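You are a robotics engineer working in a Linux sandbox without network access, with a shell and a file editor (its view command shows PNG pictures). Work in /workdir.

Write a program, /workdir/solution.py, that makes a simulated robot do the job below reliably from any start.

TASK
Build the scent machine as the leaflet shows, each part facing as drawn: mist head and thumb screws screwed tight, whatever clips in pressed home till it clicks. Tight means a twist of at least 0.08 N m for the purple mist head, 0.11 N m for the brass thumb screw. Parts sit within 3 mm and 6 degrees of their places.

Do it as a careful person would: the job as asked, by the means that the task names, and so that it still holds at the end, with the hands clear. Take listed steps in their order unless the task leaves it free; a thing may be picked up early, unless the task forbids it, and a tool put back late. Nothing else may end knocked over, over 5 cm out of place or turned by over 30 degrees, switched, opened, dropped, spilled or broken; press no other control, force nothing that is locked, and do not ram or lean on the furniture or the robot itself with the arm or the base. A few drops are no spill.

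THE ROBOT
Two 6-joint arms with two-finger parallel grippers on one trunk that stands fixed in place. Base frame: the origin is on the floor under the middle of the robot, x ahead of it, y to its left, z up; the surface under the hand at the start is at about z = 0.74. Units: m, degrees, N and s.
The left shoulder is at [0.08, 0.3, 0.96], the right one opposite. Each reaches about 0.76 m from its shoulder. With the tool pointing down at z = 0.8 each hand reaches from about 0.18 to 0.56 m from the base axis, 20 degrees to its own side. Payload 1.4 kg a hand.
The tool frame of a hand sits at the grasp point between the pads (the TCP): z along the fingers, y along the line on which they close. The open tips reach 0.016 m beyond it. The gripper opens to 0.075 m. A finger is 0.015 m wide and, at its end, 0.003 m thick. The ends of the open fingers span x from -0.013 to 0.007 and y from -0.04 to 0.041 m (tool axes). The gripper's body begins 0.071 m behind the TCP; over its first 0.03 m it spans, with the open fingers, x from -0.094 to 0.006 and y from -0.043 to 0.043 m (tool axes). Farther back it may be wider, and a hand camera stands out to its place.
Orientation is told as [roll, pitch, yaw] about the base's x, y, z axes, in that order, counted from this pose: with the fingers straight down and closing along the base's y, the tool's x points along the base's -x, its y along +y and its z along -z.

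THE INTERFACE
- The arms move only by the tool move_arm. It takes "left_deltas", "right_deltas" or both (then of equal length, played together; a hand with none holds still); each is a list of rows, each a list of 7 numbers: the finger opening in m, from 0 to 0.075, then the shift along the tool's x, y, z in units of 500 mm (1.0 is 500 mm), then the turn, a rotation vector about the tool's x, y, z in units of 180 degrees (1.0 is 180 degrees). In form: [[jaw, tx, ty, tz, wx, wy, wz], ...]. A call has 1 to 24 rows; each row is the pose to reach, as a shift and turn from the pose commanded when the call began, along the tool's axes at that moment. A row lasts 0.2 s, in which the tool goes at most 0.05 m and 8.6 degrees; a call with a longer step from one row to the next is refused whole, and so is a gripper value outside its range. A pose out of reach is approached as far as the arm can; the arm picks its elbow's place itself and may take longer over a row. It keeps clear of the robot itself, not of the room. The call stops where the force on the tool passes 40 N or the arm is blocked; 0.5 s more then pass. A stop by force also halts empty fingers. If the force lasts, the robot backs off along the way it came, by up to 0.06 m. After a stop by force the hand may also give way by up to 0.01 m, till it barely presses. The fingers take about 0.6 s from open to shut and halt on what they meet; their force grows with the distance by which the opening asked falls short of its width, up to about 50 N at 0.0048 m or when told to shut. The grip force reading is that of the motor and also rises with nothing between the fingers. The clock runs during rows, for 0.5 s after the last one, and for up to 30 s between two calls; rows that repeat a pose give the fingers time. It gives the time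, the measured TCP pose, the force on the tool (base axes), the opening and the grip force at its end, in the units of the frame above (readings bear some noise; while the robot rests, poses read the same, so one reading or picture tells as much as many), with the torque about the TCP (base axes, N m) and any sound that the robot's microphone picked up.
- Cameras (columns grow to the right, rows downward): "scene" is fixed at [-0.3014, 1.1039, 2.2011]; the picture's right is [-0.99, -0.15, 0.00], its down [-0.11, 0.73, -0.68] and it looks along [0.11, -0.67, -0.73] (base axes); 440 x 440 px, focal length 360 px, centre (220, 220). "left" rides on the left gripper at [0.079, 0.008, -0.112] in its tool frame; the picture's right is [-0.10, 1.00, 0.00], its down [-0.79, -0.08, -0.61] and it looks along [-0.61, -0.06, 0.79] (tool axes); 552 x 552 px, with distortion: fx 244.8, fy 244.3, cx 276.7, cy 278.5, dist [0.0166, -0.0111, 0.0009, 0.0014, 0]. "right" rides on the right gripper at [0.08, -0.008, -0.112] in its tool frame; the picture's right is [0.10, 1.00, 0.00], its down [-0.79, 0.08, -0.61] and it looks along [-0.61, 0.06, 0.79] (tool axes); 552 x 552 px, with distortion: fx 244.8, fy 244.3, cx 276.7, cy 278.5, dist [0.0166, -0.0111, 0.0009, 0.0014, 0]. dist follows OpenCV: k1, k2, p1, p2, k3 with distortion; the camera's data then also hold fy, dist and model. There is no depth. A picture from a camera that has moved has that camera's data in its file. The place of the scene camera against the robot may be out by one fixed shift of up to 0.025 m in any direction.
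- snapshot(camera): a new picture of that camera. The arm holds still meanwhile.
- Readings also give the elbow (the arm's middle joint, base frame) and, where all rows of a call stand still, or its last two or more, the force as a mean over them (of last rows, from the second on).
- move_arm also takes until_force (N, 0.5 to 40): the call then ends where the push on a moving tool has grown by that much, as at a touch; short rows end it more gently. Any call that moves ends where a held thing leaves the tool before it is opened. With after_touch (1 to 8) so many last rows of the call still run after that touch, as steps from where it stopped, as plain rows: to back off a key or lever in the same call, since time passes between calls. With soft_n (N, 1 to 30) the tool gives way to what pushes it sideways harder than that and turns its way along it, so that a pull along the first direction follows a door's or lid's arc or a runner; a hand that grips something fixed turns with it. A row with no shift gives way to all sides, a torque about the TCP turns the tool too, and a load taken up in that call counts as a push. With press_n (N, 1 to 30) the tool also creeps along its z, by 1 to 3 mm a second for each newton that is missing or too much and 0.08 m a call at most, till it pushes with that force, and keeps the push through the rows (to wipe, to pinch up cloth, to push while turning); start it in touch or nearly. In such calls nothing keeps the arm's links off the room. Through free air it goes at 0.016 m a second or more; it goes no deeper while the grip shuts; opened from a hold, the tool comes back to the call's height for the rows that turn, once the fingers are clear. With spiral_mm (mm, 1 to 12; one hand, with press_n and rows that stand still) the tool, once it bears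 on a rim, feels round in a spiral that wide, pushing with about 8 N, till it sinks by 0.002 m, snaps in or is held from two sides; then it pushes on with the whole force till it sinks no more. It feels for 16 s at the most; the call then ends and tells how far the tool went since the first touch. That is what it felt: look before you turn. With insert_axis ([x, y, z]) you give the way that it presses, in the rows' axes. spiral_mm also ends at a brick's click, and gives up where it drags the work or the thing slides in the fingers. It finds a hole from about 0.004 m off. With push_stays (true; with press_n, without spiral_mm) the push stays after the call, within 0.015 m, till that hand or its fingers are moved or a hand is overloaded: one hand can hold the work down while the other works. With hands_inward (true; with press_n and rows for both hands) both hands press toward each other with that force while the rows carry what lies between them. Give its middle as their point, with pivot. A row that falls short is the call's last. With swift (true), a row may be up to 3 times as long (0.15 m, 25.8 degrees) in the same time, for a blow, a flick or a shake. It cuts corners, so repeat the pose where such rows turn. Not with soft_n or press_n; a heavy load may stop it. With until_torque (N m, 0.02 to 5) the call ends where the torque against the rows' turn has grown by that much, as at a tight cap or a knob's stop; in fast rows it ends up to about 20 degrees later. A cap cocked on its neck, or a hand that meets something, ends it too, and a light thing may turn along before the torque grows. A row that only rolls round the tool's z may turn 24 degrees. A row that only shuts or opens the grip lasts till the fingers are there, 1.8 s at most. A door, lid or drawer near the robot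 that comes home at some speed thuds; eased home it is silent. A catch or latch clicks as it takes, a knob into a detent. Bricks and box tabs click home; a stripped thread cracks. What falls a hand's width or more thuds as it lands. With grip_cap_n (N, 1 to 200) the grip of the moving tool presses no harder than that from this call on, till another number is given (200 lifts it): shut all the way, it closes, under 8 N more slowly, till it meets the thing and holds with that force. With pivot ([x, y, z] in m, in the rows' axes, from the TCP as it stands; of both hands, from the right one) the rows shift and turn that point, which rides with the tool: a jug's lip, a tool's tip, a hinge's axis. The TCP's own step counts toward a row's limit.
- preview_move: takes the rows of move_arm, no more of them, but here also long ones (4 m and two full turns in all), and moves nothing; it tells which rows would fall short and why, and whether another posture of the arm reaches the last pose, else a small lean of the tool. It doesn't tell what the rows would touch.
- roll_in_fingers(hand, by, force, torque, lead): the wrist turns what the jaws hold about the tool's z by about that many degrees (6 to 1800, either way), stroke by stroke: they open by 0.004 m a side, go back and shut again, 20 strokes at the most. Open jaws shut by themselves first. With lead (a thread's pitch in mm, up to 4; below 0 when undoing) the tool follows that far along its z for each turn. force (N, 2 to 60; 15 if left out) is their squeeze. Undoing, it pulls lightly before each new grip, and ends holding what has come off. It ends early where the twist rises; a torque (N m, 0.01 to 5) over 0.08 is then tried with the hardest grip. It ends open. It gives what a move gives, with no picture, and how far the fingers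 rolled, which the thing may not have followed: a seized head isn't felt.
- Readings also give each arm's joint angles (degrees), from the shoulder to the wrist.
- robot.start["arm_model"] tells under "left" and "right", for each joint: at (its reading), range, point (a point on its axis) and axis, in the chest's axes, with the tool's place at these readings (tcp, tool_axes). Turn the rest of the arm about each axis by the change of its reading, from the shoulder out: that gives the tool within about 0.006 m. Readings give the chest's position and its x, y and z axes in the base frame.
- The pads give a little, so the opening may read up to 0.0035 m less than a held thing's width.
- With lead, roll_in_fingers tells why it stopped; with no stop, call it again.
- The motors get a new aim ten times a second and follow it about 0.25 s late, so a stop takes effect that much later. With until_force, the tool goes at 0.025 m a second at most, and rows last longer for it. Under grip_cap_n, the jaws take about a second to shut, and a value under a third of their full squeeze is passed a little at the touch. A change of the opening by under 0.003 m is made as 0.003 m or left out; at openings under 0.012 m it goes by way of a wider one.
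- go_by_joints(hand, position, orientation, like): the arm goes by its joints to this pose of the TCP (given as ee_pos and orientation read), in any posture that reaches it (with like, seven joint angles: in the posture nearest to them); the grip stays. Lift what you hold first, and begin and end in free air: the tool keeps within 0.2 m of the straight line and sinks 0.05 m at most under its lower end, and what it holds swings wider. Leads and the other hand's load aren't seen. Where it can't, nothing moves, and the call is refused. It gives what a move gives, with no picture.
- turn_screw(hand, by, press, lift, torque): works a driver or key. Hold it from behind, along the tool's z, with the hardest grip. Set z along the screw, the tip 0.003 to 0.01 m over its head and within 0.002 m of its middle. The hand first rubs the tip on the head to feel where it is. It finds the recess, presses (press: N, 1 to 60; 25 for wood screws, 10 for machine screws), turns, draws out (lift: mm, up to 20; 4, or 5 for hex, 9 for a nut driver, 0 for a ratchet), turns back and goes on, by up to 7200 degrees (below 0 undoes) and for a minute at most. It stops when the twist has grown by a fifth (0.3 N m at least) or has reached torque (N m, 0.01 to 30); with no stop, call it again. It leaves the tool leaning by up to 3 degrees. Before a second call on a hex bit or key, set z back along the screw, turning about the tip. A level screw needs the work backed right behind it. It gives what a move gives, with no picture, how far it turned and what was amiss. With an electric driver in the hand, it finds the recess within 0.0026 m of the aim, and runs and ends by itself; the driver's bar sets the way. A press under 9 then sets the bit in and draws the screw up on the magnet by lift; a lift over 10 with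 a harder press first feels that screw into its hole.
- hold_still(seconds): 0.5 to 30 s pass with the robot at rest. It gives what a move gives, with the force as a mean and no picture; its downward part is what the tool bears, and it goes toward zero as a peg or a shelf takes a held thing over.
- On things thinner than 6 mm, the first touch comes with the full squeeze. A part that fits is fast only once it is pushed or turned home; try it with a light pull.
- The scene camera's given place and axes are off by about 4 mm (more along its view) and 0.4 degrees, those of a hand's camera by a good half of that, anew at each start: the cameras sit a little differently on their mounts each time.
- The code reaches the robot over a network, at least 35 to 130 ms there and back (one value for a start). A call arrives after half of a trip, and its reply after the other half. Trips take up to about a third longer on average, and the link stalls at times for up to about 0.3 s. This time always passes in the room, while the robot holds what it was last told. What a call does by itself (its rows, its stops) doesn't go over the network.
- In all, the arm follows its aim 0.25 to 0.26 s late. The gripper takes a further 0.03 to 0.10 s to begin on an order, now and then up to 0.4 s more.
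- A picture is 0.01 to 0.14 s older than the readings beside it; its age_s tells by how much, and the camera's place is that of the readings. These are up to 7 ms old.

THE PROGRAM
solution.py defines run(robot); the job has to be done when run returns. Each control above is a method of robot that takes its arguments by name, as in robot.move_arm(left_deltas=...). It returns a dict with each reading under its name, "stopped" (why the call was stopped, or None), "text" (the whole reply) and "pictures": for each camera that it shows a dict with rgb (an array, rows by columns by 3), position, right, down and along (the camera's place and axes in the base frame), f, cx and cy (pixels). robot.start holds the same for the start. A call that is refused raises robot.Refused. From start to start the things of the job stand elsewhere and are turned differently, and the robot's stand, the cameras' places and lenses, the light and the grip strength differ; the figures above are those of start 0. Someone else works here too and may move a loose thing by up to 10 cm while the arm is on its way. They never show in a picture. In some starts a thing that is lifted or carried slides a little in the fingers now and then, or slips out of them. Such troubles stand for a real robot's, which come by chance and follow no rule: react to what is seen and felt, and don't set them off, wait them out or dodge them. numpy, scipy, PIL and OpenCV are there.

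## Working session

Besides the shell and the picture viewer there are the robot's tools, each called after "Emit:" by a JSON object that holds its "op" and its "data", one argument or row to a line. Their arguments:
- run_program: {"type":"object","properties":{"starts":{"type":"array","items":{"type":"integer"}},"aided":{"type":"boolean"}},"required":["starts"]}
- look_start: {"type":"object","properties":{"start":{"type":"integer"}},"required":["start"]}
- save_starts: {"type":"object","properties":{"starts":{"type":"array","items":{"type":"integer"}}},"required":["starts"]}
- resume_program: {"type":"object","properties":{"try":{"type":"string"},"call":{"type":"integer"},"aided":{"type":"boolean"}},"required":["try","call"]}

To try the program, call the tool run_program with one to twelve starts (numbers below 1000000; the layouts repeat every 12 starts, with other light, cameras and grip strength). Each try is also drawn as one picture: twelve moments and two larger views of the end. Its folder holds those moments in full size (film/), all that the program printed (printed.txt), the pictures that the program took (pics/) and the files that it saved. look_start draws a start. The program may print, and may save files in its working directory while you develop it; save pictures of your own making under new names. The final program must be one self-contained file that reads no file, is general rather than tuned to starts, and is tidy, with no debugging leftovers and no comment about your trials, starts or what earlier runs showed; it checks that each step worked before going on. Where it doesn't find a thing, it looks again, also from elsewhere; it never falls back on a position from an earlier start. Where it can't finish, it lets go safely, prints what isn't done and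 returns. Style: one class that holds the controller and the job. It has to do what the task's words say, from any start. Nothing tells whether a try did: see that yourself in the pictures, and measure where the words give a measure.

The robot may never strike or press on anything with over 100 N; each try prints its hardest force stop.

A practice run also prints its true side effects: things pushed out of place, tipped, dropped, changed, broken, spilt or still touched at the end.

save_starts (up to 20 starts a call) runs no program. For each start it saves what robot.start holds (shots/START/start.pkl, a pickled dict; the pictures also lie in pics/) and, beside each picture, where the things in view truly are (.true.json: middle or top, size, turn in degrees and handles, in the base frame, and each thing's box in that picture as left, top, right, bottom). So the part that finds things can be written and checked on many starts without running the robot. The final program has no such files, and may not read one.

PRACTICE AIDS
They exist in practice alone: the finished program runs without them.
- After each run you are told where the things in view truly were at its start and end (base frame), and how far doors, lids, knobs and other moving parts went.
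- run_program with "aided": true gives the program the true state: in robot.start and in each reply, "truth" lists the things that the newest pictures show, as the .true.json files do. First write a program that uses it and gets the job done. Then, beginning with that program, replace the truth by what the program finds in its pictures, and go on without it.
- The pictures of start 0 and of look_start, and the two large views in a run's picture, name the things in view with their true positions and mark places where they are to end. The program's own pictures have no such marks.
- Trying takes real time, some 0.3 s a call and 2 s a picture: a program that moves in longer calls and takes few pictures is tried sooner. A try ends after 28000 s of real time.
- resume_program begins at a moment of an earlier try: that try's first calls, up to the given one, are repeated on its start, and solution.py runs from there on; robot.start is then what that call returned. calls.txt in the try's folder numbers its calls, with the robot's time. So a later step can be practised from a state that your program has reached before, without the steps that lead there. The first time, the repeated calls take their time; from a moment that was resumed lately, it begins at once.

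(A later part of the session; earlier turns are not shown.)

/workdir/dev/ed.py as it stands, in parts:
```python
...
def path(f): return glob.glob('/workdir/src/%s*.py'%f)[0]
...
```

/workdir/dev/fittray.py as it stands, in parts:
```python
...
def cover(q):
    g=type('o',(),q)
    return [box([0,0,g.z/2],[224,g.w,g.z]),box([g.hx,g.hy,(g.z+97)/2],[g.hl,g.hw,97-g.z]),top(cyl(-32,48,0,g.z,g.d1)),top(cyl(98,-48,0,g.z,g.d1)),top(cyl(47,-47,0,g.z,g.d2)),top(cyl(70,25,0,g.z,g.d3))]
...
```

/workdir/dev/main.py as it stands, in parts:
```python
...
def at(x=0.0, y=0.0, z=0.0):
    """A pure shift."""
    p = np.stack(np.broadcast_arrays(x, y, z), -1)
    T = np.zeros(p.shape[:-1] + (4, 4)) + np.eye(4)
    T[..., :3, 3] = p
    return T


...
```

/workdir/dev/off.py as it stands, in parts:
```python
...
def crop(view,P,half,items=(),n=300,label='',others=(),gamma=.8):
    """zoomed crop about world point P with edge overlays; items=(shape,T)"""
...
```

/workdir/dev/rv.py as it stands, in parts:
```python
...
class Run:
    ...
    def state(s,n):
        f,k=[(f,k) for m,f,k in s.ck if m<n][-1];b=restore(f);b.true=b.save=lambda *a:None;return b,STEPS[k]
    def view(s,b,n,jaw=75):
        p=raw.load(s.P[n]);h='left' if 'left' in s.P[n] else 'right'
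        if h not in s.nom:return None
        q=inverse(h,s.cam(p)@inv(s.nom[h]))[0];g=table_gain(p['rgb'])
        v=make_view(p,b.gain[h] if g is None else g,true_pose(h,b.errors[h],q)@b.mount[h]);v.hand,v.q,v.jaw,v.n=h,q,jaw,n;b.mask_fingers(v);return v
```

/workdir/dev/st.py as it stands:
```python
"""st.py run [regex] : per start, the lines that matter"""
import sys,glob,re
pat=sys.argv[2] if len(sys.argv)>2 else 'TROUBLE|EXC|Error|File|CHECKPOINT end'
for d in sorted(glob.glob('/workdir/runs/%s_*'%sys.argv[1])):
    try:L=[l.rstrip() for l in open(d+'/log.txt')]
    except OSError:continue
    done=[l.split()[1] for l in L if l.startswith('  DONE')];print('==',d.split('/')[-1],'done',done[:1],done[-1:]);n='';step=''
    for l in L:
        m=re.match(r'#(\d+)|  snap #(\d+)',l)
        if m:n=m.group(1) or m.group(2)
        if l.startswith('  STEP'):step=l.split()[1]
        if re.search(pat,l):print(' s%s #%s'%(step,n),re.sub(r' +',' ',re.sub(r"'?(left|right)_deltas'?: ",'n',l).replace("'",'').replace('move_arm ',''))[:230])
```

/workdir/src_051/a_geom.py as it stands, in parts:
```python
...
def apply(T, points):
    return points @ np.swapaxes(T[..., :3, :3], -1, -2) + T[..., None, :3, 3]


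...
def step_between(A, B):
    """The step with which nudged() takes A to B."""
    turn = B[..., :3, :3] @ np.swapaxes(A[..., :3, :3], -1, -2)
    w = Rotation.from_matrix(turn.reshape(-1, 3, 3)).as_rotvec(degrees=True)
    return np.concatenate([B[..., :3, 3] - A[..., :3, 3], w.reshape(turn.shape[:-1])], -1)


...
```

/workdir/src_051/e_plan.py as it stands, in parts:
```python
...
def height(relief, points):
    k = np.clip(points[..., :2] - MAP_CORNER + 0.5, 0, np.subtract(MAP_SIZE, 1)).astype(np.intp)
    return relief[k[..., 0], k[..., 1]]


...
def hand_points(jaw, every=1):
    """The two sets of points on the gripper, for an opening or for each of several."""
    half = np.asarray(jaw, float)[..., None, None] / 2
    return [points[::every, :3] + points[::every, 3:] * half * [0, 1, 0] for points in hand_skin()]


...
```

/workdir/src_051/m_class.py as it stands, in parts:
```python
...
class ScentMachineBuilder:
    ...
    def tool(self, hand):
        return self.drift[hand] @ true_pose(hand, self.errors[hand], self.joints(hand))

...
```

```bash
cd /workdir; python3 dev/st.py 051
```

```text
== 051_start75 done ['0'] ['2']
 s1 #225  TROUBLE the fingers shut to 0 mm on the cell
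 s3 #372  TROUBLE the fingers shut to 1 mm on the cell
 s3 #418  TROUBLE the fingers shut to 0 mm on the cell
 s3 #464  TROUBLE the left hand did not get through its move (stopped in row 1 (left hand): the held thing left the tool; the commanded pose is now the measured one)
 s3 #556  TROUBLE the left hand did not get through its move (stopped in row 1 (left hand): the held thing left the tool; the commanded pose is now the measured one)
 s3 #579  TROUBLE the cell is stuck
 s3 #598  TROUBLE the fingers shut to 11 mm on the cell
 s3 #620  TROUBLE there was no way to take the cell
 s3 #641  TROUBLE the fingers shut to 0 mm on the cell
 s3 #658  TROUBLE the fingers shut to 0 mm on the cell
 s3 #676  TROUBLE there was no way to take the cell
 s3 #693  TROUBLE the fingers shut to 0 mm on the cell
 s3 #715  TROUBLE the cell is stuck
 s3 #760  TROUBLE the cell is stuck
 s3 #779  TROUBLE the left hand did not get through its move (None)
 s3 #798  TROUBLE the fingers shut to 19 mm on the cell
 s3 #813  TROUBLE the fingers shut to 30 mm on the cell
 s3 #829  TROUBLE the fingers shut to 30 mm on the cell
 s3 #845  TROUBLE the fingers shut to 30 mm on the cell
 s3 #861  TROUBLE the fingers shut to 30 mm on the cell
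 s3 #880  TROUBLE the left hand did not get through its move (stopped in row 7 (left hand): the force on the tool passed its limit at 40 N (the readings are from after the stop); the commanded pose is now the measured one)
 s3 #976  TROUBLE the left hand did not get through its move (None)
 s3 #1051  TROUBLE the fingers shut to 0 mm on the cell
 s3 #1069  TROUBLE the fingers shut to 57 mm on the cell
 s3 #1085  TROUBLE the fingers shut to 57 mm on the cell
 s3 #1085  EXC Traceback (most recent call last):
 s3 #1085  File "/workdir/dev/devrun.py", line 51, in go
 s3 #1085  File "/workdir/dev/devrun.py", line 47, in complete
 s3 #1085  File "/workdir/dev/main.py", line 2583, in complete
== 051_start77 done ['0'] ['17']
 s1 #229  TROUBLE the cell cannot be put in as it is held
 s14 #1364  TROUBLE the screw is not tight
 s15 #1549  TROUBLE the screw does not go in
 s17 #1839  CHECKPOINT end call 1839 clock 2996 real 2424 cpu 214
== 051_start79 done ['0'] ['17']
 s0 #277  TROUBLE the cell cannot be put in as it is held
 s1 #346  TROUBLE the cell is not where it was
 s1 #426  TROUBLE the cell did not click
 s12 #942  TROUBLE the mist head does not sit in its place
 s17 #1673  CHECKPOINT end call 1673 clock 2795 real 2179 cpu 217
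== 051_start81 done ['0'] ['3']
 s4 #389  TROUBLE the card has to be taken in another way
 s4 #415  TROUBLE the card has to be taken in another way
 s4 #450  TROUBLE the card cannot be handed over as it is held
 s4 #544  TROUBLE the card is not in the fingers as it should be
 s4 #570  TROUBLE the fingers shut to 0 mm on the card
 s4 #590  TROUBLE there was no way to take the card
 s4 #609  TROUBLE there was no way to take the card
 s4 #626  TROUBLE the fingers shut to 9 mm on the card
 s4 #646  TROUBLE there was no way to take the card
 s4 #845  TROUBLE the card did not click
 s4 #1025  TROUBLE the card does not sit in its place
 s4 #1040  TROUBLE the left hand did not get through its move (stopped in row 6 (left hand): the force on the tool passed its limit at 40 N (the readings are from after the stop); the commanded pose is now the measured one)
 s4 #1064  TROUBLE the fingers shut to 10 mm on the card
 s4 #1082  TROUBLE the right hand did not get through its move (stopped in row 2 (right hand): the held thing left the tool; the commanded pose is now the measured one)
 s4 #1088  TROUBLE the machine is not where it was
 s4 #1151  TROUBLE the fingers shut to 43 mm on the card
 s4 #1157  TROUBLE the machine is not where it was
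 s4 #1214  TROUBLE the fingers shut to 10 mm on the card
 s4 #1238  TROUBLE the fingers shut to 13 mm on the card
 s4 #1260  TROUBLE the left hand did not get through its move (None)
 s4 #1281  TROUBLE the fingers shut to 14 mm on the card
 s4 #1326  TROUBLE the machine is not where it was
 s4 #1387  TROUBLE the fingers shut to 0 mm on the card
 s4 #1397  TROUBLE the card is not where it was
 s4 #1397  EXC Traceback (most recent call last):
 s4 #1397  File "/workdir/dev/devrun.py", line 51, in go
 s4 #1397  File "/workdir/dev/devrun.py", line 47, in complete
 s4 #1397  File "/workdir/dev/main.py", line 2583, in complete
== 051_start82 done ['0'] ['17']
 s16 #1381  TROUBLE the fingers shut to 4 mm on the wheel
 s16 #1395  TROUBLE the fingers shut to 0 mm on the wheel
 s17 #1470  TROUBLE the nozzle has to be taken in another way
 s17 #1514  CHECKPOINT end call 1514 clock 2457 real 2063 cpu 201
== 051_start83 done ['0'] ['17']
 s1 #180  TROUBLE the left hand did not get through its move (stopped in row 6 (left hand): the held thing left the tool; the commanded pose is now the measured one)
 s1 #191  TROUBLE the cell is not where it was
 s4 #394  TROUBLE the fingers shut to 55 mm on the card
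 s4 #561  TROUBLE the card does not sit in its place
 s14 #1366  TROUBLE the screw is not tight
 s17 #1664  CHECKPOINT end call 1664 clock 2683 real 2206 cpu 217
== 051_start84 done ['0'] ['17']
 s17 #1366  TROUBLE the nozzle has to be taken in another way
 s17 #1378  TROUBLE the nozzle is not where it was
 s17 #1419  CHECKPOINT end call 1419 clock 2382 real 1966 cpu 195
== 051_start85 done ['0'] ['17']
 s4 #545  TROUBLE the card does not sit in its place
 s4 #559  TROUBLE the card is not where it was
 s13 #1074  TROUBLE the left hand did not get through its move (stopped in row 2 (left hand): the held thing left the tool; the commanded pose is now the measured one)
 s13 #1099  TROUBLE the left hand did not get through its move (stopped in row 4 (left hand): the held thing left the tool; the commanded pose is now the measured one)
 s17 #1636  TROUBLE the nozzle has to be taken in another way
 s17 #1681  CHECKPOINT end call 1681 clock 2639 real 2193 cpu 232
== 051_start86 done ['0'] ['17']
 s17 #1522  CHECKPOINT end call 1522 clock 2523 real 2078 cpu 216
```

```bash
cd /workdir; python3 dev/lg.py 051_start75 330 600 'settled|anchor|register|bear|vote|spot|rose|  held|by machine' | cut -c1-220
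```

```text
332 HELD cell 1.0 [-0.3 -0.1 0.5 0.2 -0.0 0.2]
334 HELD cell 1.0 [-0.4 -0.1 0.8 0.3 -0.2 0.3]
336 HELD cell 1.0 [-0.4 -0.1 0.9 0.4 -0.2 0.3]
336 TRUE(ch) cell [-73.5 -13.5 41. ] yaw 0 tilt 55.0
340 lift [0.9 0.2 4.0]
341 in line cell [ 0.9 0.2 4.0 0.0 -0.3 0.0]
348 is_in cell 1.13 0.81 [0.4 0.18 5.29 0.36 0. 0.21]
348 TRUE(ch) cell [-74.6 -12.6 29. ] yaw 0 tilt 55.0
#349 t637 r {n2, grip_cap_n: 15} F[-0.8, -0.3, 0.4] w0.6 g0
357 touched [ 0.8 -0.0 0.9 0.2 0.1 -0.2]
#358 t647 r {n6} F[-0.3, 0.3, 10.3] w0.6 g0 heard: snap
360 DONE 2 cell
360 CHECKPOINT s3 call 360 clock 649 real 869 cpu 191
360 STEP 3 cell
365 examine cell [(0.37, 0.37, ([ 2.91, -1.82, 0.81, 0.09, 3.29, -2.47])), (0.67, 0.42, ([ 17.05, 16.08, 10.31, 131.76, 2.4 , 112.9 ]))]
365 plan cell 8.9 bold left 1 49.5 [ 0. 5.9 -9.3] tilts 44.4 140.0 z 23.2 [9.9, 24.7, inf, inf, 8.9]
367 before cell 0.63 0.38 [-5.42 6.18 -3.02 3.14 0.06 0.67]
#372 t673 l {n2, grip_cap_n: 45} F[0.1, -0.1, 0.1] w0.6 g0
372 TROUBLE the fingers shut to 1 mm on the cell
380 examine cell [(0.44, 0.3, ([-0.25, -3.32, 3.21, -0.61, -0.58, 1.64])), (0.52, 0.33, ([ 0.53, -4.37, 3.8 , -4.96, 48.28, -46.23]))]
384 examine cell [(0.4, 0.22, ([ 0.95, -0.42, 0.44, -0.08, -0.62, 3.53])), (0.4, 0.19, ([ -2.04, -3.47, 1.79, 130.27, -7.07, -92.42]))]
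388 examine cell [(0.48, 0.35, ([-0.13, 0.26, -0.31, -0.6 , -1.88, 1.61])), (0.31, 0.2, ([ -4.02, -1.09, 4.56, -7.98, -50.65, 17.88]))]
404 examine cell [(0.58, 0.43, ([ 7.04, -3.12, -0.15, -1.03, 7.72, 1.4 ])), (0.58, 0.37, ([ 5.26, -17.19, 6.17, -128.13, 23.35, -70.58]))]
409 examine cell [(0.68, 0.51, ([ 2.05, -3.89, 2.79, 4.13, 2.71, 4.77])), (0.63, 0.44, ([ 1.41, -2.08, 5.6 , 2.07, -34.93, 6.11]))]
409 plan cell 8.9 bold left 1 49.5 [0. 5.9 9.3] tilts 41.0 40.0 z 23.2 [inf, 24.6, inf, inf, 8.9]
411 before cell 0.96 0.69 [-4.77 0.33 -4.39 2.44 -0.66 5.77]
#418 t769 l {n2, grip_cap_n: 45} F[1.1, -0.2, -0.1] w0.0 g44
418 TROUBLE the fingers shut to 0 mm on the cell
426 examine cell [(0.68, 0.5, ([ 7.44, -3.23, -0.77, 0.57, -3.18, 0.11])), (0.38, 0.24, ([ 0.34, 11.31, 1.32, -116.1 , -16.94, -134.36]))]
430 examine cell [(0.52, 0.36, ([ 1.73, 4.48, 0.08, -0.77, 1.88, 0.98])), (0.32, 0.2, ([ -1.9 , 14.1 , 4.58, -56.78, -22.99, 115.76]))]
434 examine cell [(0.53, 0.39, ([ 2.31, 3.66, 0.02, 2.01, -0.46, 6.61])), (0.44, 0.25, ([ 1.26, -1.89, 2.16, 40.83, 11.39, -35.85]))]
438 examine cell [(0.55, 0.4, ([ 2.56, 0.07, -1.36, -3.36, -1.86, -3.46])), (0.46, 0.33, ([ -1.01, -1.33, 1.36, -49.79, -129.27, 24.1 ]))]
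455 examine cell [(0.76, 0.48, ([ 5.78, -0.98, -2.88, -0.69, -1.31, -2.36])), (0.53, 0.36, ([ -7.97, 6.38, 4.84, -35.41, -157.35, 11.2 ]))]
455 plan cell 11.6 bold left 1 49.5 [0. 7.4 8.2] tilts 44.6 50.0 z 23.2 [inf, 26.8, inf, inf, 11.6]
457 before cell 0.99 0.77 [-0.09 1.29 -2.15 -2.55 0.27 -1.34]
#464 t867 l {n2, grip_cap_n: 45} F[0.8, 0.3, 0.5] w0.0 g11 row 1 (left hand): the held thing left the tool
464 behind (0.0, 0.0) [ -0.6 31.4 130.6 -28.7 71.7 -22.5] [0. 0. 0. 0. 0. 0.]
464 TROUBLE the left hand did not get through its move (row 1 (left hand): the held thing left the tool; the commanded pose is now the measured one)
472 examine cell [(0.35, 0.35, ([-6.13, -0.27, -3.43, -2.07, -0.31, -3.36])), (0.3, 0.22, ([ -9.75, -1.17, 12.66, 110.85, -49.69, -64.83]))]
546 examine cell [(0.82, 0.54, ([ 2.54, 11.2 , -4.38, -0.32, 1.1 , 0.72])), (0.36, 0.28, ([ -12.81, -11.49, 6.86, -149.88, 85.68, 24.66]))]
546 plan cell 9.6 bold left [] 14.5 [ -1.5 0. -13. ] tilts 11.5 10.0 z 28.7 [9.6, 24.7, 10.9, 24.4, 12.1]
549 before cell 1.07 0.76 [ 0.57 1.4 -0.5 -1.8 -0.07 -0.59]
#556 t1037 l {n2, grip_cap_n: 45} F[0.6, -0.2, 0.4] w0.0 g10 row 1 (left hand): the held thing left the tool
556 behind (0.0, 0.0) [ 38.3 56.1 66.0 63.5 83.9 111.1] [0. 0. 0. 0. 0. 0.]
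556 TROUBLE the left hand did not get through its move (row 1 (left hand): the held thing left the tool; the commanded pose is now the measured one)
565 examine cell [(0.98, 0.67, ([ 0.48, 1.15, -1.74, 1.76, 1.08, -1.43])), (0.35, 0.28, ([ -17.47, -21.12, 11.83, -154.88, 76.45, 14.33]))]
565 plan cell 10.8 bold right [] 14.5 [-12.5 0. 13. ] tilts 2.5 0.0 z 28.7 [11.2, 24.7, 10.9, 24.5, 13.3, 13.4]
567 before cell 0.95 0.63 [-0.17 0.45 -0.18 -0.72 -0.03 0.59]
#574 t1078 r {n2, grip_cap_n: 45} F[2.3, 1.5, 0.2] w14.2 g34
579 TROUBLE the cell is stuck
587 examine cell [(0.98, 0.68, ([ 0.1 , 0.1 , -0.46, 1.12, 0.43, -1.56])), (0.67, 0.44, ([-10.16, -11.48, 12.64, -36.93, -59.03, -80.31]))]
587 plan cell 14.1 bold left 1 49.5 [ 0. 5.8 -11.7 ] tilts 4.7 160.0 z 23.2 [inf, 29.5, inf, 29.7, 14.2]
591 before cell 0.70 0.44 [-8.23 -7.15 0.87 0.54 0.38 -0.46]
#598 t1124 l {n2, grip_cap_n: 45} F[-0.9, 2.9, 13.4] w10.7 g41
598 TROUBLE the fingers shut to 11 mm on the cell
```

View /workdir/pics/m.png

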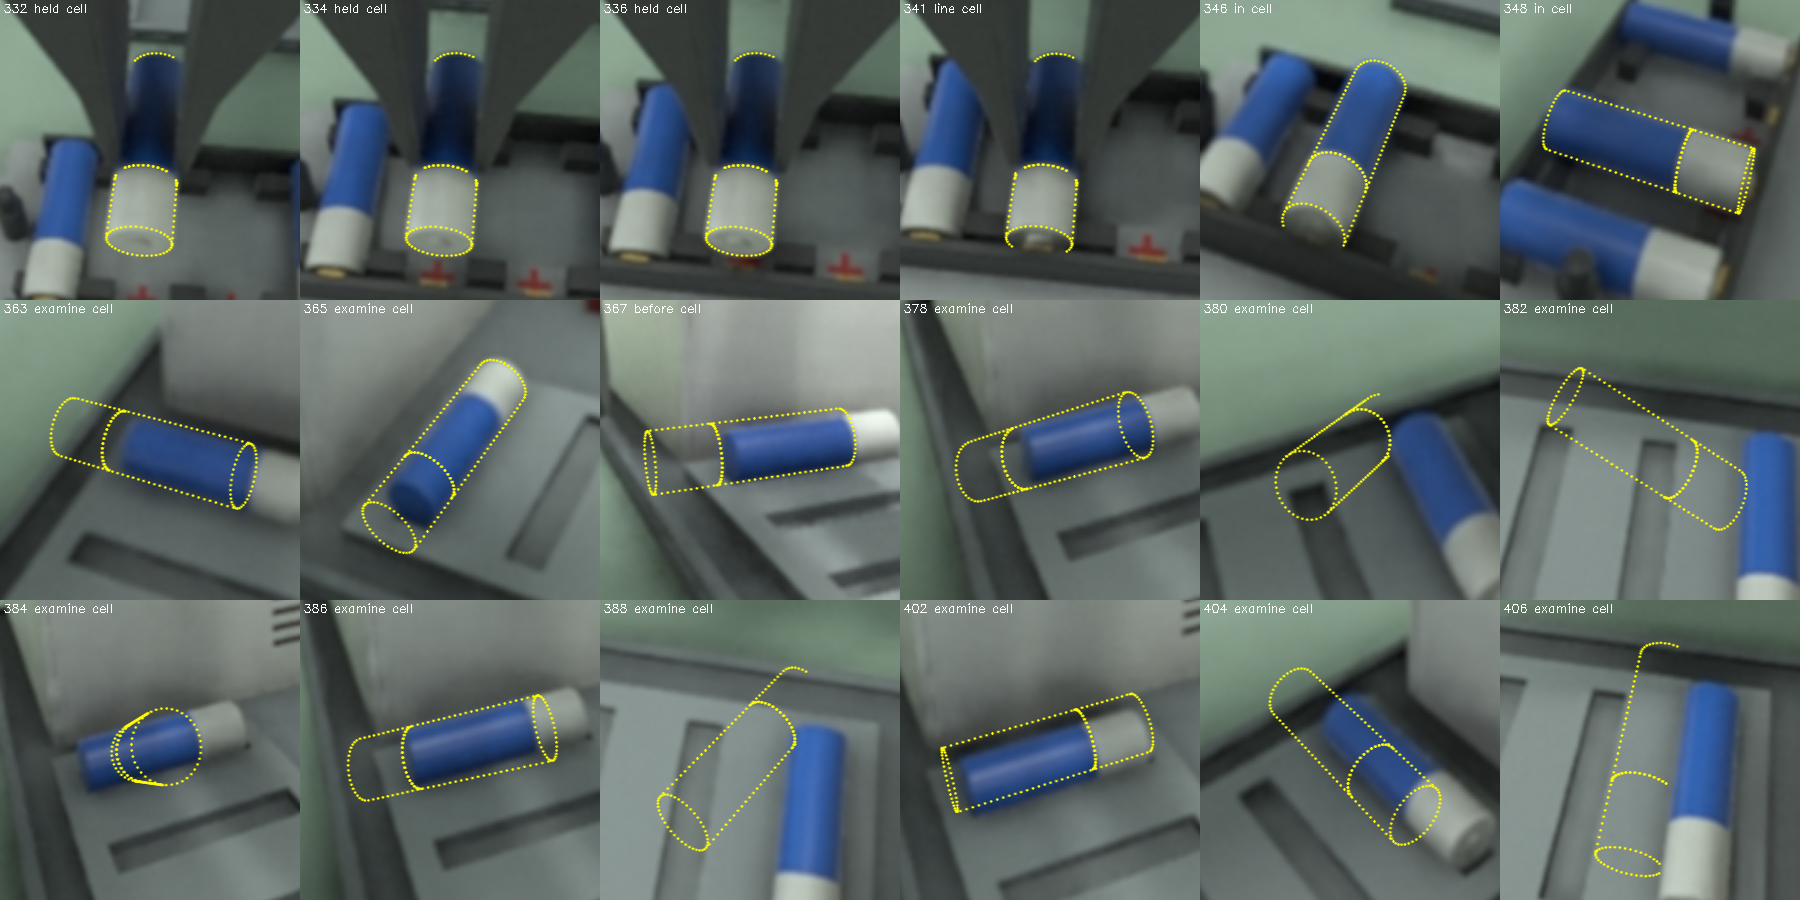

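```bash
cd /workdir; python3 dev/lg.py 051_start75 120 420 'settled|register|bear|vote|spot|rose|  held|HELD|lift|in line|TRUE|slid|dip' | cut -c1-200 | head -120
```

```text
120 anchor right 0.6 964.8 [-0.8 -0.0 -1.1 0.5 0.1 0.0]
120 examine tube [(1.05, 0.85, ([-0.91, 0.8 , 0.38, -0.4 , -0.15, -0.1 ])), (1.06, 0.85, ([ -1.04, 0.8 , 0.54, -0.36, -0.08, -17.62]))]
123 anchor left 0.6 401.0 [ 0.1 1.0 -0.2 -0.3 0.3 -0.7]
125 anchor left 0.6 401.0 [ 0.1 1.0 -0.3 -0.4 0.3 -0.7]
125 examine wheel [(1.21, 0.8, ([ 2.35, 3.85, 0.11, -0.76, -1.34, -1.89])), (1.24, 0.8, ([ 8.06, 7.04, -6.8 , 2.55, -2.3 , -117.34]))]
127 anchor left 0.4 785.2 [0. 0. 0. 0. 0. 0.]
129 anchor left 0.5 866.4 [-1.4 0.8 -1.1 0.1 -0.3 -0.1]
129 examine nozzle [(0.75, 0.6, ([ 5.1 , 1.47, 2.72, -4. , 0.09, 1.62])), (0.77, 0.59, ([ 4.98, 1.56, 3.41, -2.67, 2.17, -131.5 ]))]
132 anchor right 0.7 1066.7 [-1.4 0.0 -0.4 0.2 -0.1 -0.1]
134 anchor right 0.7 988.1 [-1.1 1.2 -0.4 0.2 0.0 0.0]
134 examine bottle [(0.9, 0.6, ([-0.03, 1.16, 0.09, -1.19, 0.62, 1.71])), (0.96, 0.6, ([ 0.06, 1.03, 0.18, 1.79, 0.82, -178.6 ]))]
134 stand [108.7] 6.69
134 plan 14.0 right 604 [ 400. -100. 0. 0. 0. -90.]
136 anchor right 0.6 474.7 [-0.4 1.4 1.8 -0.0 0.1 0.0]
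136 before chassis 1.27 0.78 [ 2.35 1.27 1.93 0.12 -0.07 -0.27]
#143 t309 r {n2, grip_cap_n: 200} F[1.5, 1.2, -0.1] w11.3 g57
159 stand [5.7] 6.69
159 CHECKPOINT s0 call 159 clock 331 real 650 cpu 168
159 STEP 0 cell
162 anchor left 0.6 1025.1 [-2.4 -0.9 -2.6 -0.4 -0.6 0.4]
164 anchor left 0.6 725.8 [-0.4 -0.2 -0.2 0.1 0.1 -0.4]
164 examine cell [(1.05, 0.81, ([-0.99, 0.45, 1.41, 0.86, -1.8 , 0.5 ])), (0.62, 0.36, ([ 1.63, -14.56, 2.78, -10.81, 39.9 , -161.88]))]
164 plan cell 4.2 left [] 14.5 [ 12.5 0. -11. ] tilts 14.1 0.0 z 28.7 [4.3, 20.1, inf, 21.6]
166 anchor left 0.5 282.4 [-0.7 -1.4 -1.6 -0.1 0.1 -0.0]
166 before cell 1.23 0.84 [-0.87 -1.18 -0.06 -0.64 0.49 -1.39]
#173 t358 l {n2, grip_cap_n: 45} F[0.0, 0.4, 6.5] w13.3 g36
201 is_in cell 1.19 0.82 [ 0.64 0.33 5.24 -0.89 -0.02 0.47]
#202 t403 l {n2, grip_cap_n: 15} F[0.1, -0.4, -0.6] w0.0 g0
209 touched [ 1.1 -0.5 0.2 -0.2 -0.3 0.4]
#210 t413 l {n7} F[-0.6, 0.1, 10.0] w0.0 g0 heard: snap
212 DONE 0 cell
212 CHECKPOINT s1 call 212 clock 415 real 702 cpu 174
212 STEP 1 cell
214 anchor left 0.6 241.6 [-0.8 -1.2 -1.5 -0.1 0.5 -0.4]
216 anchor left 0.5 1380.3 [ 0.4 -0.0 -2.1 -0.1 0.2 -0.2 ]
216 examine cell [(1.16, 0.84, ([ 0.75, 0.86, 1.29, 0.7 , -0.36, 0.14])), (1.04, 0.83, ([ 0.91, 0.96, 1. , 1.68, -15.9 , 0.25]))]
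216 plan cell 6.7 left [] 14.5 [ -3.7 0. -12.5] tilts 28.1 50.7 z 28.7 [6.8, 21.2, inf, inf]
218 anchor left 0.3 623.6 [0. 0. 0. 0. 0. 0.]
218 before cell 1.18 0.81 [ 0.13 -3.19 0.69 -1.08 -0.59 -0.97]
#225 t438 l {n2, grip_cap_n: 45} F[-1.4, -1.0, 7.0] w0.0 g1
225 TROUBLE the fingers shut to 0 mm on the cell
231 anchor left 0.2 1204.2 [0. 0. 0. 0. 0. 0.]
233 anchor left 0.2 544.5 [0. 0. 0. 0. 0. 0.]
233 examine cell [(0.66, 0.44, ([ 9.97, -2.46, 2.98, -0.27, 0.3 , -2.41])), (1.03, 0.78, ([20.51, -1.22, 3.65, 3.41, 0.92, -2.6 ]))]
233 plan cell 11.9 bold left 1 14.5 [5.7 0. 7.4] tilts 40.4 40.0 z 23.2 [14.2, 22.2, 12.6, 23.9, 11.9]
235 anchor left 0.2 320.1 [0. 0. 0. 0. 0. 0.]
235 before cell 1.05 0.79 [ 2.52 0.56 0.56 0.46 -0.84 0.6 ]
#242 t466 l {n2, grip_cap_n: 45} F[-3.5, -0.3, 6.9] w13.0 g39
244 handover 4.2 [520. -50. 230.] [ 0. -0.9 -0.2] [ 0.3 0.9 -0.1] 14.50
251 before cell 0.87 0.53 [ 0.09 4.42 -10.66 -0.55 0.87 -0.43]
#256 t494 r {n2, grip_cap_n: 45} F[-1.2, -1.1, 0.0] w13.0 g39
282 is_in cell 1.18 0.84 [ 0.18 0.03 4.75 -0.36 -0. 0.1 ]
#283 t534 r {n2, grip_cap_n: 15} F[-1.8, -2.0, 0.1] w0.0 g0
290 touched [-0.3 -0.7 1.1 -0.0 0.1 0.1]
#291 t542 r {n7} F[-2.6, -0.4, 9.9] w0.0 g0 heard: snap
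293 DONE 1 cell
293 CHECKPOINT s2 call 293 clock 545 real 798 cpu 185
293 STEP 2 cell
296 anchor left 0.2 354.9 [0. 0. 0. 0. 0. 0.]
298 anchor left 0.3 899.0 [0. 0. 0. 0. 0. 0.]
298 examine cell [(1.14, 0.82, ([ 1. , -0.7 , -0.65, -0.55, 0.72, 0.64])), (1.14, 0.82, ([ 1.04, -0.7 , -0.63, 156.26, -29.2 , -2.94]))]
298 plan cell 6.1 left 1 49.5 [0. 5.1 9.8] tilts 2.0 20.0 z 23.2 [inf, 20.4, inf, inf, 6.1]
300 anchor left 0.2 314.2 [0. 0. 0. 0. 0. 0.]
300 before cell 1.33 0.91 [ 0.3 -0.89 0.82 -0.51 -0.55 -0.61]
#306 t569 l {n2, grip_cap_n: 45} F[0.1, 0.6, 3.8] w49.3 g45
308 handover 1.2 [520. 50. 150.] [ 0.3 -0.8 -0.5 ] [ 0.3 0.9 -0.2] 14.50
314 before cell 0.82 0.53 [-0.15 3.08 -5.67 0.07 0.43 -0.11]
#321 t594 r {n2, grip_cap_n: 45} F[-0.3, 0.5, -0.2] w12.8 g41
348 is_in cell 1.13 0.81 [0.4 0.18 5.29 0.36 0. 0.21]
#349 t637 r {n2, grip_cap_n: 15} F[-0.8, -0.3, 0.4] w0.6 g0
357 touched [ 0.8 -0.0 0.9 0.2 0.1 -0.2]
#358 t647 r {n6} F[-0.3, 0.3, 10.3] w0.6 g0 heard: snap
360 DONE 2 cell
360 CHECKPOINT s3 call 360 clock 649 real 869 cpu 191
360 STEP 3 cell
363 anchor left 0.3 214.4 [0. 0. 0. 0. 0. 0.]
365 anchor left 0.3 986.6 [0. 0. 0. 0. 0. 0.]
365 examine cell [(0.37, 0.37, ([ 2.91, -1.82, 0.81, 0.09, 3.29, -2.47])), (0.67, 0.42, ([ 17.05, 16.08, 10.31, 131.76, 2.4 , 112.9 ]))]
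365 plan cell 8.9 bold left 1 49.5 [ 0. 5.9 -9.3] tilts 44.4 140.0 z 23.2 [9.9, 24.7, inf, inf, 8.9]
367 anchor left 0.3 656.8 [0. 0. 0. 0. 0. 0.]
367 before cell 0.63 0.38 [-5.42 6.18 -3.02 3.14 0.06 0.67]
#372 t673 l {n2, grip_cap_n: 45} F[0.1, -0.1, 0.1] w0.6 g0
372 TROUBLE the fingers shut to 1 mm on the cell
378 anchor left 0.1 552.5 [0. 0. 0. 0. 0. 0.]
380 anchor left 0.3 219.2 [0. 0. 0. 0. 0. 0.]
380 examine cell [(0.44, 0.3, ([-0.25, -3.32, 3.21, -0.61, -0.58, 1.64])), (0.52, 0.33, ([ 0.53, -4.37, 3.8 , -4.96, 48.28, -46.23]))]
382 anchor left 0.1 258.7 [0. 0. 0. 0. 0. 0.]
384 anchor left 0.1 502.5 [0. 0. 0. 0. 0. 0.]
384 examine cell [(0.4, 0.22, ([ 0.95, -0.42, 0.44, -0.08, -0.62, 3.53])), (0.4, 0.19, ([ -2.04, -3.47, 1.79, 130.27, -7.07, -92.42]))]
386 anchor left 0.2 542.6 [0. 0. 0. 0. 0. 0.]
388 anchor left 0.1 288.7 [0. 0. 0. 0. 0. 0.]
388 examine cell [(0.48, 0.35, ([-0.13, 0.26, -0.31, -0.6 , -1.88, 1.61])), (0.31, 0.2, ([ -4.02, -1.09, 4.56, -7.98, -50.65, 17.88]))]
390 anchor left 0.1 603.7 [0. 0. 0. 0. 0. 0.]
392 anchor left 0.4 747.9 [ 1.3 1.3 -2.9 -0.3 -0.3 0.2]
394 anchor left 0.3 1067.9 [0. 0. 0. 0. 0. 0.]
396 anchor left 0.4 717.7 [0. 0. 0. 0. 0. 0.]
398 anchor left 0.3 762.1 [0. 0. 0. 0. 0. 0.]
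400 anchor left 0.3 906.3 [0. 0. 0. 0. 0. 0.]
402 anchor left 0.2 575.7 [0. 0. 0. 0. 0. 0.]
404 anchor left 0.3 204.6 [0. 0. 0. 0. 0. 0.]
404 examine cell [(0.58, 0.43, ([ 7.04, -3.12, -0.15, -1.03, 7.72, 1.4 ])), (0.58, 0.37, ([ 5.26, -17.19, 6.17, -128.13, 23.35, -70.58]))]
406 anchor left 0.1 250.9 [0. 0. 0. 0. 0. 0.]
409 anchor left 0.3 830.4 [0. 0. 0. 0. 0. 0.]
409 examine cell [(0.68, 0.51, ([ 2.05, -3.89, 2.79, 4.13, 2.71, 4.77])), (0.63, 0.44, ([ 1.41, -2.08, 5.6 , 2.07, -34.93, 6.11]))]
409 plan cell 8.9 bold left 1 49.5 [0. 5.9 9.3] tilts 41.0 40.0 z 23.2 [inf, 24.6, inf, inf, 8.9]
411 anchor left 0.1 592.1 [0. 0. 0. 0. 0. 0.]
411 before cell 0.96 0.69 [-4.77 0.33 -4.39 2.44 -0.66 5.77]
#418 t769 l {n2, grip_cap_n: 45} F[1.1, -0.2, -0.1] w0.0 g44
418 TROUBLE the fingers shut to 0 mm on the cell
```

View /workdir/runs/051_start75/film.png

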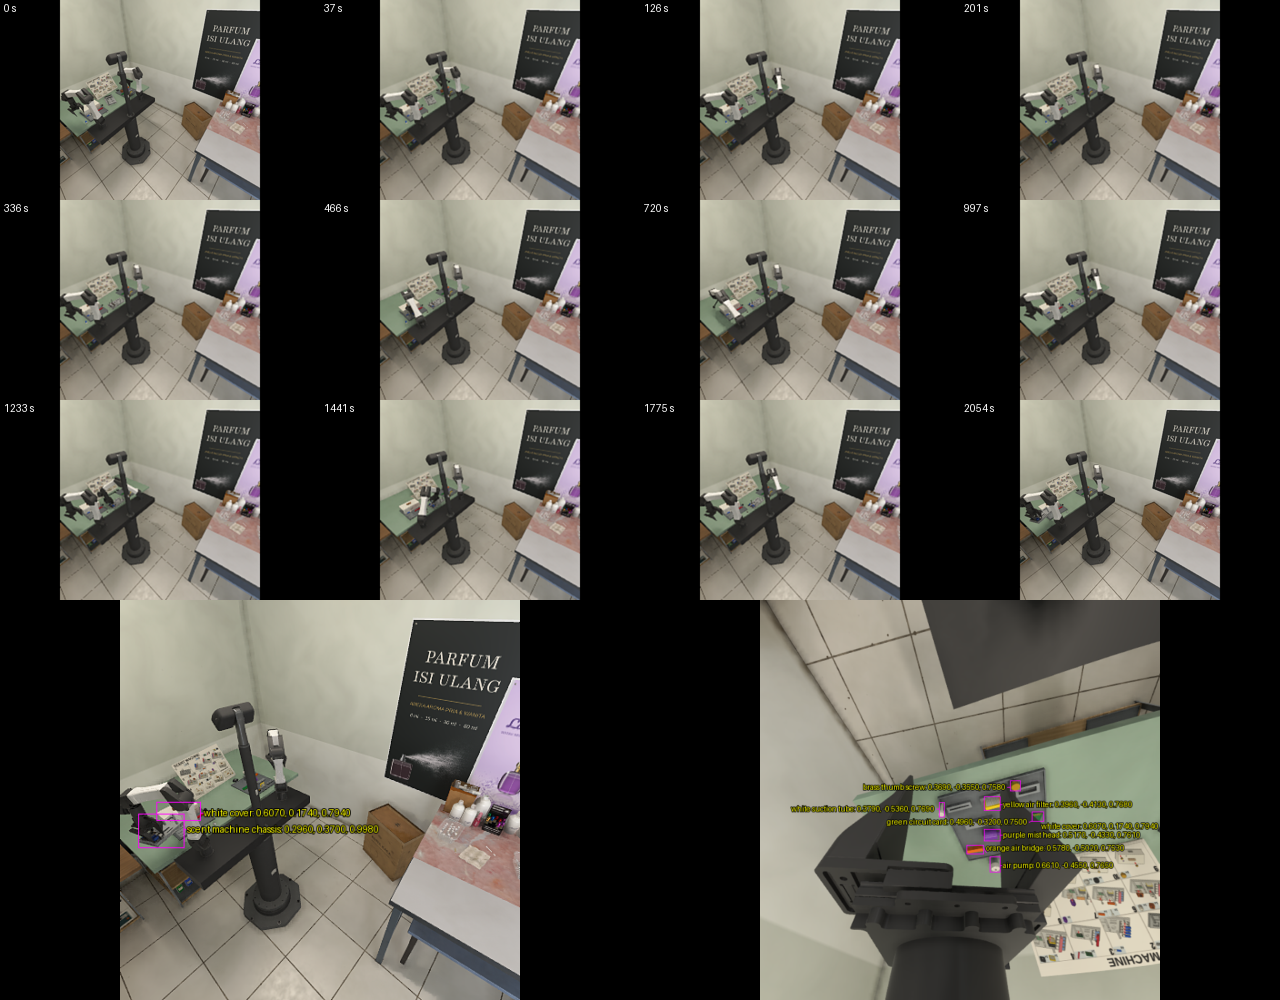

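```bash
cd /workdir; awk '/CHECKPOINT s1 /,/TROUBLE/' runs/051_start75/log.txt | cut -c1-200; ls runs/051_start75/pics | sed -n 1,3p; cat dev/zoom.py | head -30; grep -n "HAND_BODY" -A8 src/b_shapes.py | head -40
```

```text
  CHECKPOINT s1 call 212 clock 415 real 702 cpu 174
  STEP 1 cell
#213 t419 move_arm l {'left_deltas': 17} F[0.5, -0.4, 1.1] w74.8 g0 
  snap #214 left
  anchor left 0.67 241.63 [-0.86 -1.29 -1.51 -0.16  0.57 -0.45]
#215 t423 move_arm l {'left_deltas': 15} F[1.1, -0.3, -0.3] w74.8 g0 
  snap #216 left
  anchor left 0.52 1380.35 [ 0.49 -0.08 -2.12 -0.14  0.29 -0.2 ]
  examine cell [(1.16, 0.84, ([ 0.75,  0.86,  1.29,  0.7 , -0.36,  0.14])), (1.04, 0.83, ([  0.91,   0.96,   1.  ,   1.68, -15.9 ,   0.25]))]
  plan cell 6.79  left [] 14.50 [ -3.73   0.   -12.54] tilts 28.17 50.73 z 28.70 [6.8, 21.2, inf, inf]
#217 t428 move_arm l {'left_deltas': 14} F[2.0, -0.3, -0.5] w29.9 g0 
  snap #218 left
  anchor left 0.38 623.62 [0. 0. 0. 0. 0. 0.]
  before cell 1.18 0.81 [ 0.13 -3.19  0.69 -1.08 -0.59 -0.97]
#219 t430 move_arm l {'left_deltas': 2} F[-0.4, -0.5, 1.0] w29.9 g0 
#220 t431 move_arm l {'left_deltas': 3} F[-1.4, 0.8, 4.8] w29.9 g0 
#221 t433 move_arm l {'left_deltas': 4} F[-7.4, 1.2, 10.7] w29.9 g0 
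#222 t434 move_arm l {'left_deltas': 4} F[-4.7, 1.1, 10.8] w29.6 g0 
#223 t435 move_arm l {'left_deltas': 3} F[-2.6, 1.3, 12.1] w29.6 g0 
#224 t436 move_arm l {'left_deltas': 2} F[-2.1, -0.1, 11.0] w29.6 g0 
  settled [ 8.54  0.58  8.69  0.43 -2.39 -0.02]
#225 t438 move_arm l {'left_deltas': 2, 'grip_cap_n': 45} F[-1.4, -1.0, 7.0] w0.0 g1 
  TROUBLE the fingers shut to 0 mm on the cell 
000_left.json
000_left.png
000_right.json
"""zoom.py run call[:u,v[,half]] ... : raw pictures (turned upright), zoomed"""
import sys;sys.path.insert(0,'/workdir/dev')
from raw import *
P=pics(sys.argv[1]);ims=[]
for a in sys.argv[2:]:
    k,_,r=a.partition(':');k=min(P,key=lambda n:abs(n-int(k)));u,v,h=(list(map(int,r.split(',')))+[90])[:3] if r else (276,370,180)
    im=cv2.imread(P[k])[::-1,::-1];im=cv2.getRectSubPix(np.ascontiguousarray(im),(2*h,2*h),(u,v))
    im=cv2.resize((np.clip(im/255*1.15,0,1)**.8*255).astype('u1'),(480,480),interpolation=cv2.INTER_CUBIC);cv2.putText(im,str(k),(3,14),0,.5,(0,255,255),1);ims.append(im)
c=min(len(ims),4)
while len(ims)%c:ims.append(ims[0]*0)
cv2.imwrite('/workdir/pics/m.png',np.vstack([np.hstack(ims[i:i+c]) for i in range(0,len(ims),c)]))
92:HAND_BODY = [box(102, 88, -104, -70, None, -44), cylinder(70, -205, -104, None, -44),
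93-             box(80, 30, -150, -122, None, 30), *placed(at(79, 0, -112) @ about("y", -37.7), [box(26, 44, -26, 2, None)])]
94:ONE_FINGER, BODY = solid(finger_pieces(0)[len(FINGER):], 20), solid(HAND_BODY, 20)
95-JAW_OPEN = 75.0
96-
97-
```

```bash
cd /workdir; python3 dev/zoom.py 051_start75 214:276,276,276 216:276,276,276 218:276,276,276 231:276,276,276; sed -n 60,92p src/b_shapes.py; cat dev/rv.py
```

```text
    "filter": solid([box(40, 8, -20, 20, "yellow"), box(33, 8.2, -16.5, 16.5, "white")]),
    "screw": solid([cylinder(4.8, -12, 1, "brass"), cylinder(20, 1, 12, "brass")]),
    "wheel": solid([cylinder(22, -7, 7, "black")]),
    "pump": solid([cylinder(27, -25, 0, None), cylinder(27, 0, 17, "white"), cylinder(6, 17, 25, "white")]),
    "tube": solid([cylinder(5.6, -23.5, 15, "white"), cylinder(14, 15, 23.5, "white")]),
    "fan": solid(placed(UPRIGHT, [box(40, 40, -6, 6, "black"), cylinder(13.6, -6.1, 6.1, "pale")])),
    "nozzle": solid([cylinder(22, -9.5, 1.5, None), cylinder(22, 1.5, 9.5, "white", top=10), disc(5, 9.5, "black")]),
}
# The ways in which each part can rest square on a flat top, the usual one first.
RESTING = {kind: about("x", [0, 90]) for kind in ("bottle", "pump", "nozzle", "filter", "fan", "wheel")} | {
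    "strap": about("y", [0, 90]), "cell": about("y", [0, 90, 270]), "card": about("x", [90, 270, 0]),
    "bridge": about("x", [0]), "mist head": about("x", [90, 0, 180]), "screw": about("x", [0, 90, 180]),
    "tube": about("x", [0, 90, 180])}
COVER_TO_TRAY = at(y=-69)  # the kit comes with the cover on the back half of the parts tray
LANDMARKS = ("chassis", "parts tray", "fittings tray")
HEAVY = "chassis", "cover"

# Sections through a finger, from the tip back: z, the span in x, and the span in y beyond half the opening.
FINGER = [(16, -4.5, 6.1, 0, 2.7), (5.6, -15.7, 5.7, 0.25, 5), (-8.4, -27.9, 4.9, 0.9, 8),
          (-28.4, -46.4, 5.2, 2.4, 16), (-50.4, -77.2, 4.9, 3.5, 25.4), (-58, -98, 5, 3.5, 28), (-72, -98, 5, 0, 28)]


def finger_pieces(jaw, sections=len(FINGER)):
    pieces = []
    for s in (-1, 1):
        rings = np.array([rectangle(x0, x1, *sorted((s * (jaw / 2 + y0), s * (jaw / 2 + y1))), z)
                          for z, x0, x1, y0, y1 in FINGER[:sections]])
        pieces += [prism(rings[0] - [0, 0, 0.9], rings[0], None)]
        pieces += [prism(back, front, None, rims=False) for front, back in zip(rings, rings[1:])]
    return pieces


HAND_BODY = [box(102, 88, -104, -70, None, -44), cylinder(70, -205, -104, None, -44),
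"""rebuild views of a run offline"""
import sys,re,os;sys.path.insert(0,'/workdir/dev')
from devrun import *
import raw
class Run:
    def __init__(s,run):
        s.d='/workdir/runs/'+run;s.P=raw.pics(run);s.ck=[];s.nom={}
        for k in range(18):
            f=s.d+'/ck_s%d.pkl'%k
            if os.path.exists(f):s.ck.append((pickle.loads(zlib.decompress(open(f,'rb').read()))[0],f,k))
        for n,f,k in s.ck:
            if n in s.P:
                h='left' if 'left' in s.P[n] else 'right';b=restore(f);s.nom[h]=inv(b.read_pose(h))@s.cam(raw.load(s.P[n]))
    def cam(s,p):
        T=at(*(1000*np.array(p['position'])-[0,0,TABLE_HEIGHT]));T[:3,:3]=Rotation.from_matrix(np.array([p['right'],p['down'],p['along']]).T).as_matrix();return T
    def state(s,n):
        f,k=[(f,k) for m,f,k in s.ck if m<n][-1];b=restore(f);b.true=b.save=lambda *a:None;return b,STEPS[k]
    def view(s,b,n,jaw=75):
        p=raw.load(s.P[n]);h='left' if 'left' in s.P[n] else 'right'
        if h not in s.nom:return None
        q=inverse(h,s.cam(p)@inv(s.nom[h]))[0];g=table_gain(p['rgb'])
        v=make_view(p,b.gain[h] if g is None else g,true_pose(h,b.errors[h],q)@b.mount[h]);v.hand,v.q,v.jaw,v.n=h,q,jaw,n;b.mask_fingers(v);return v
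```

View /workdir/pics/m.png

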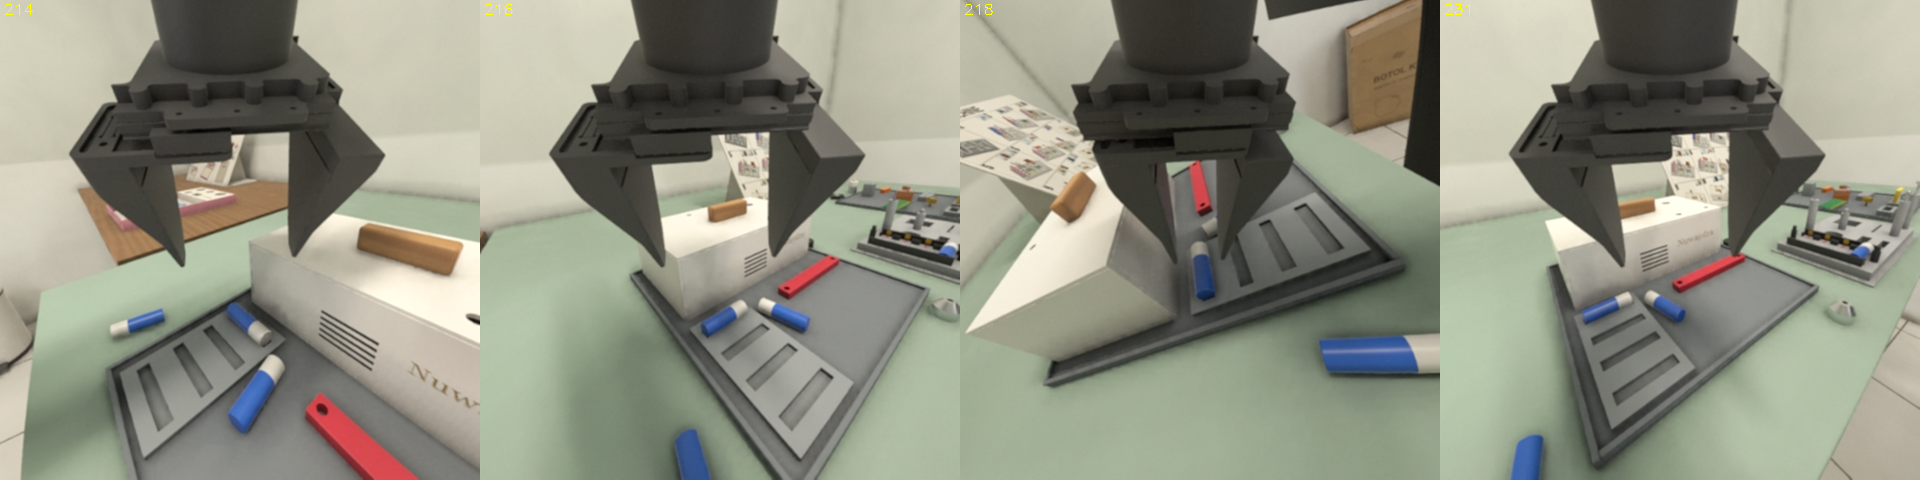

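```bash
cd /workdir; grep -n "tray" -A3 src/b_shapes.py | head -30; cat > /tmp/t6.py <<'E'
import sys;sys.path.insert(0,'/workdir/dev')
from rv import *
R=Run('051_start75');b,step=R.state(218)
v=R.view(b,218,30);tool=v.T@inv(b.mount['left'])
print(tool);tr=b.large['parts tray'];print('tray',step_between(np.eye(4),tr.T),'cover',step_between(np.eye(4),b.cover.T))
T=tool@at(z=28)
part=min([p for p in b.parts if p.kind=='cell'],key=lambda p:norm(p.T[:3,3]-T[:3,3]));print(part.T)
room=b.room(part)
near,far=hand_points(30.)
for r in (1,3,6):
    P=apply(T,near);g=P[:,2]-height(room[r],P);print('near',r,g.min(),near[g.argmin()],P[g.argmin()])
for r in (1,5,8,12):
    P=apply(T,far);g=P[:,2]-height(room[r],P);print('far',r,g.min(),far[g.argmin()],P[g.argmin()])
print(room[1][300:380:3,1068])
import off
cv2.imwrite('/workdir/pics/m.png',np.hstack([off.crop(v,T[:3,3],110,[(t.shape,t.T) for t in (tr,b.cover,part)],700,'',[])]))
E
python3 /tmp/t6.py
```

```text
24:def tray_pieces(fittings):
25-    pieces = [box(260, 280, 0, 6, "grey")]
26-    for s in (-1, 1):
27-        pieces += [box(260, 3.5, 6, 10, "grey", 0, 138.25 * s), box(3.5, 273, 6, 10, "grey", 128.25 * s)]
--
46:    "parts tray": solid(tray_pieces(False), 3),
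47:    "fittings tray": solid(tray_pieces(True), 3),
48-    "chassis": solid(chassis_pieces(), 2),
49-    "cover": solid(cover_pieces(), 2),
50-    "leaflet": solid([prism(rectangle(-210, 210, -96.5, -93, 0), rectangle(-210, 210, 38, 41.5, 265), "white")], 4),
--
73:COVER_TO_TRAY = at(y=-69)  # the kit comes with the cover on the back half of the parts tray
74:LANDMARKS = ("chassis", "parts tray", "fittings tray")
75-HEAVY = "chassis", "cover"
76-
77-# Sections through a finger, from the tip back: z, the span in x, and the span in y beyond half the opening.Traceback (most recent call last):
  File "/tmp/t6.py", line 4, in <module>
    v=R.view(b,218,30);tool=v.T@inv(b.mount['left'])
                            ^^^
AttributeError: 'NoneType' object has no attribute 'T'
```

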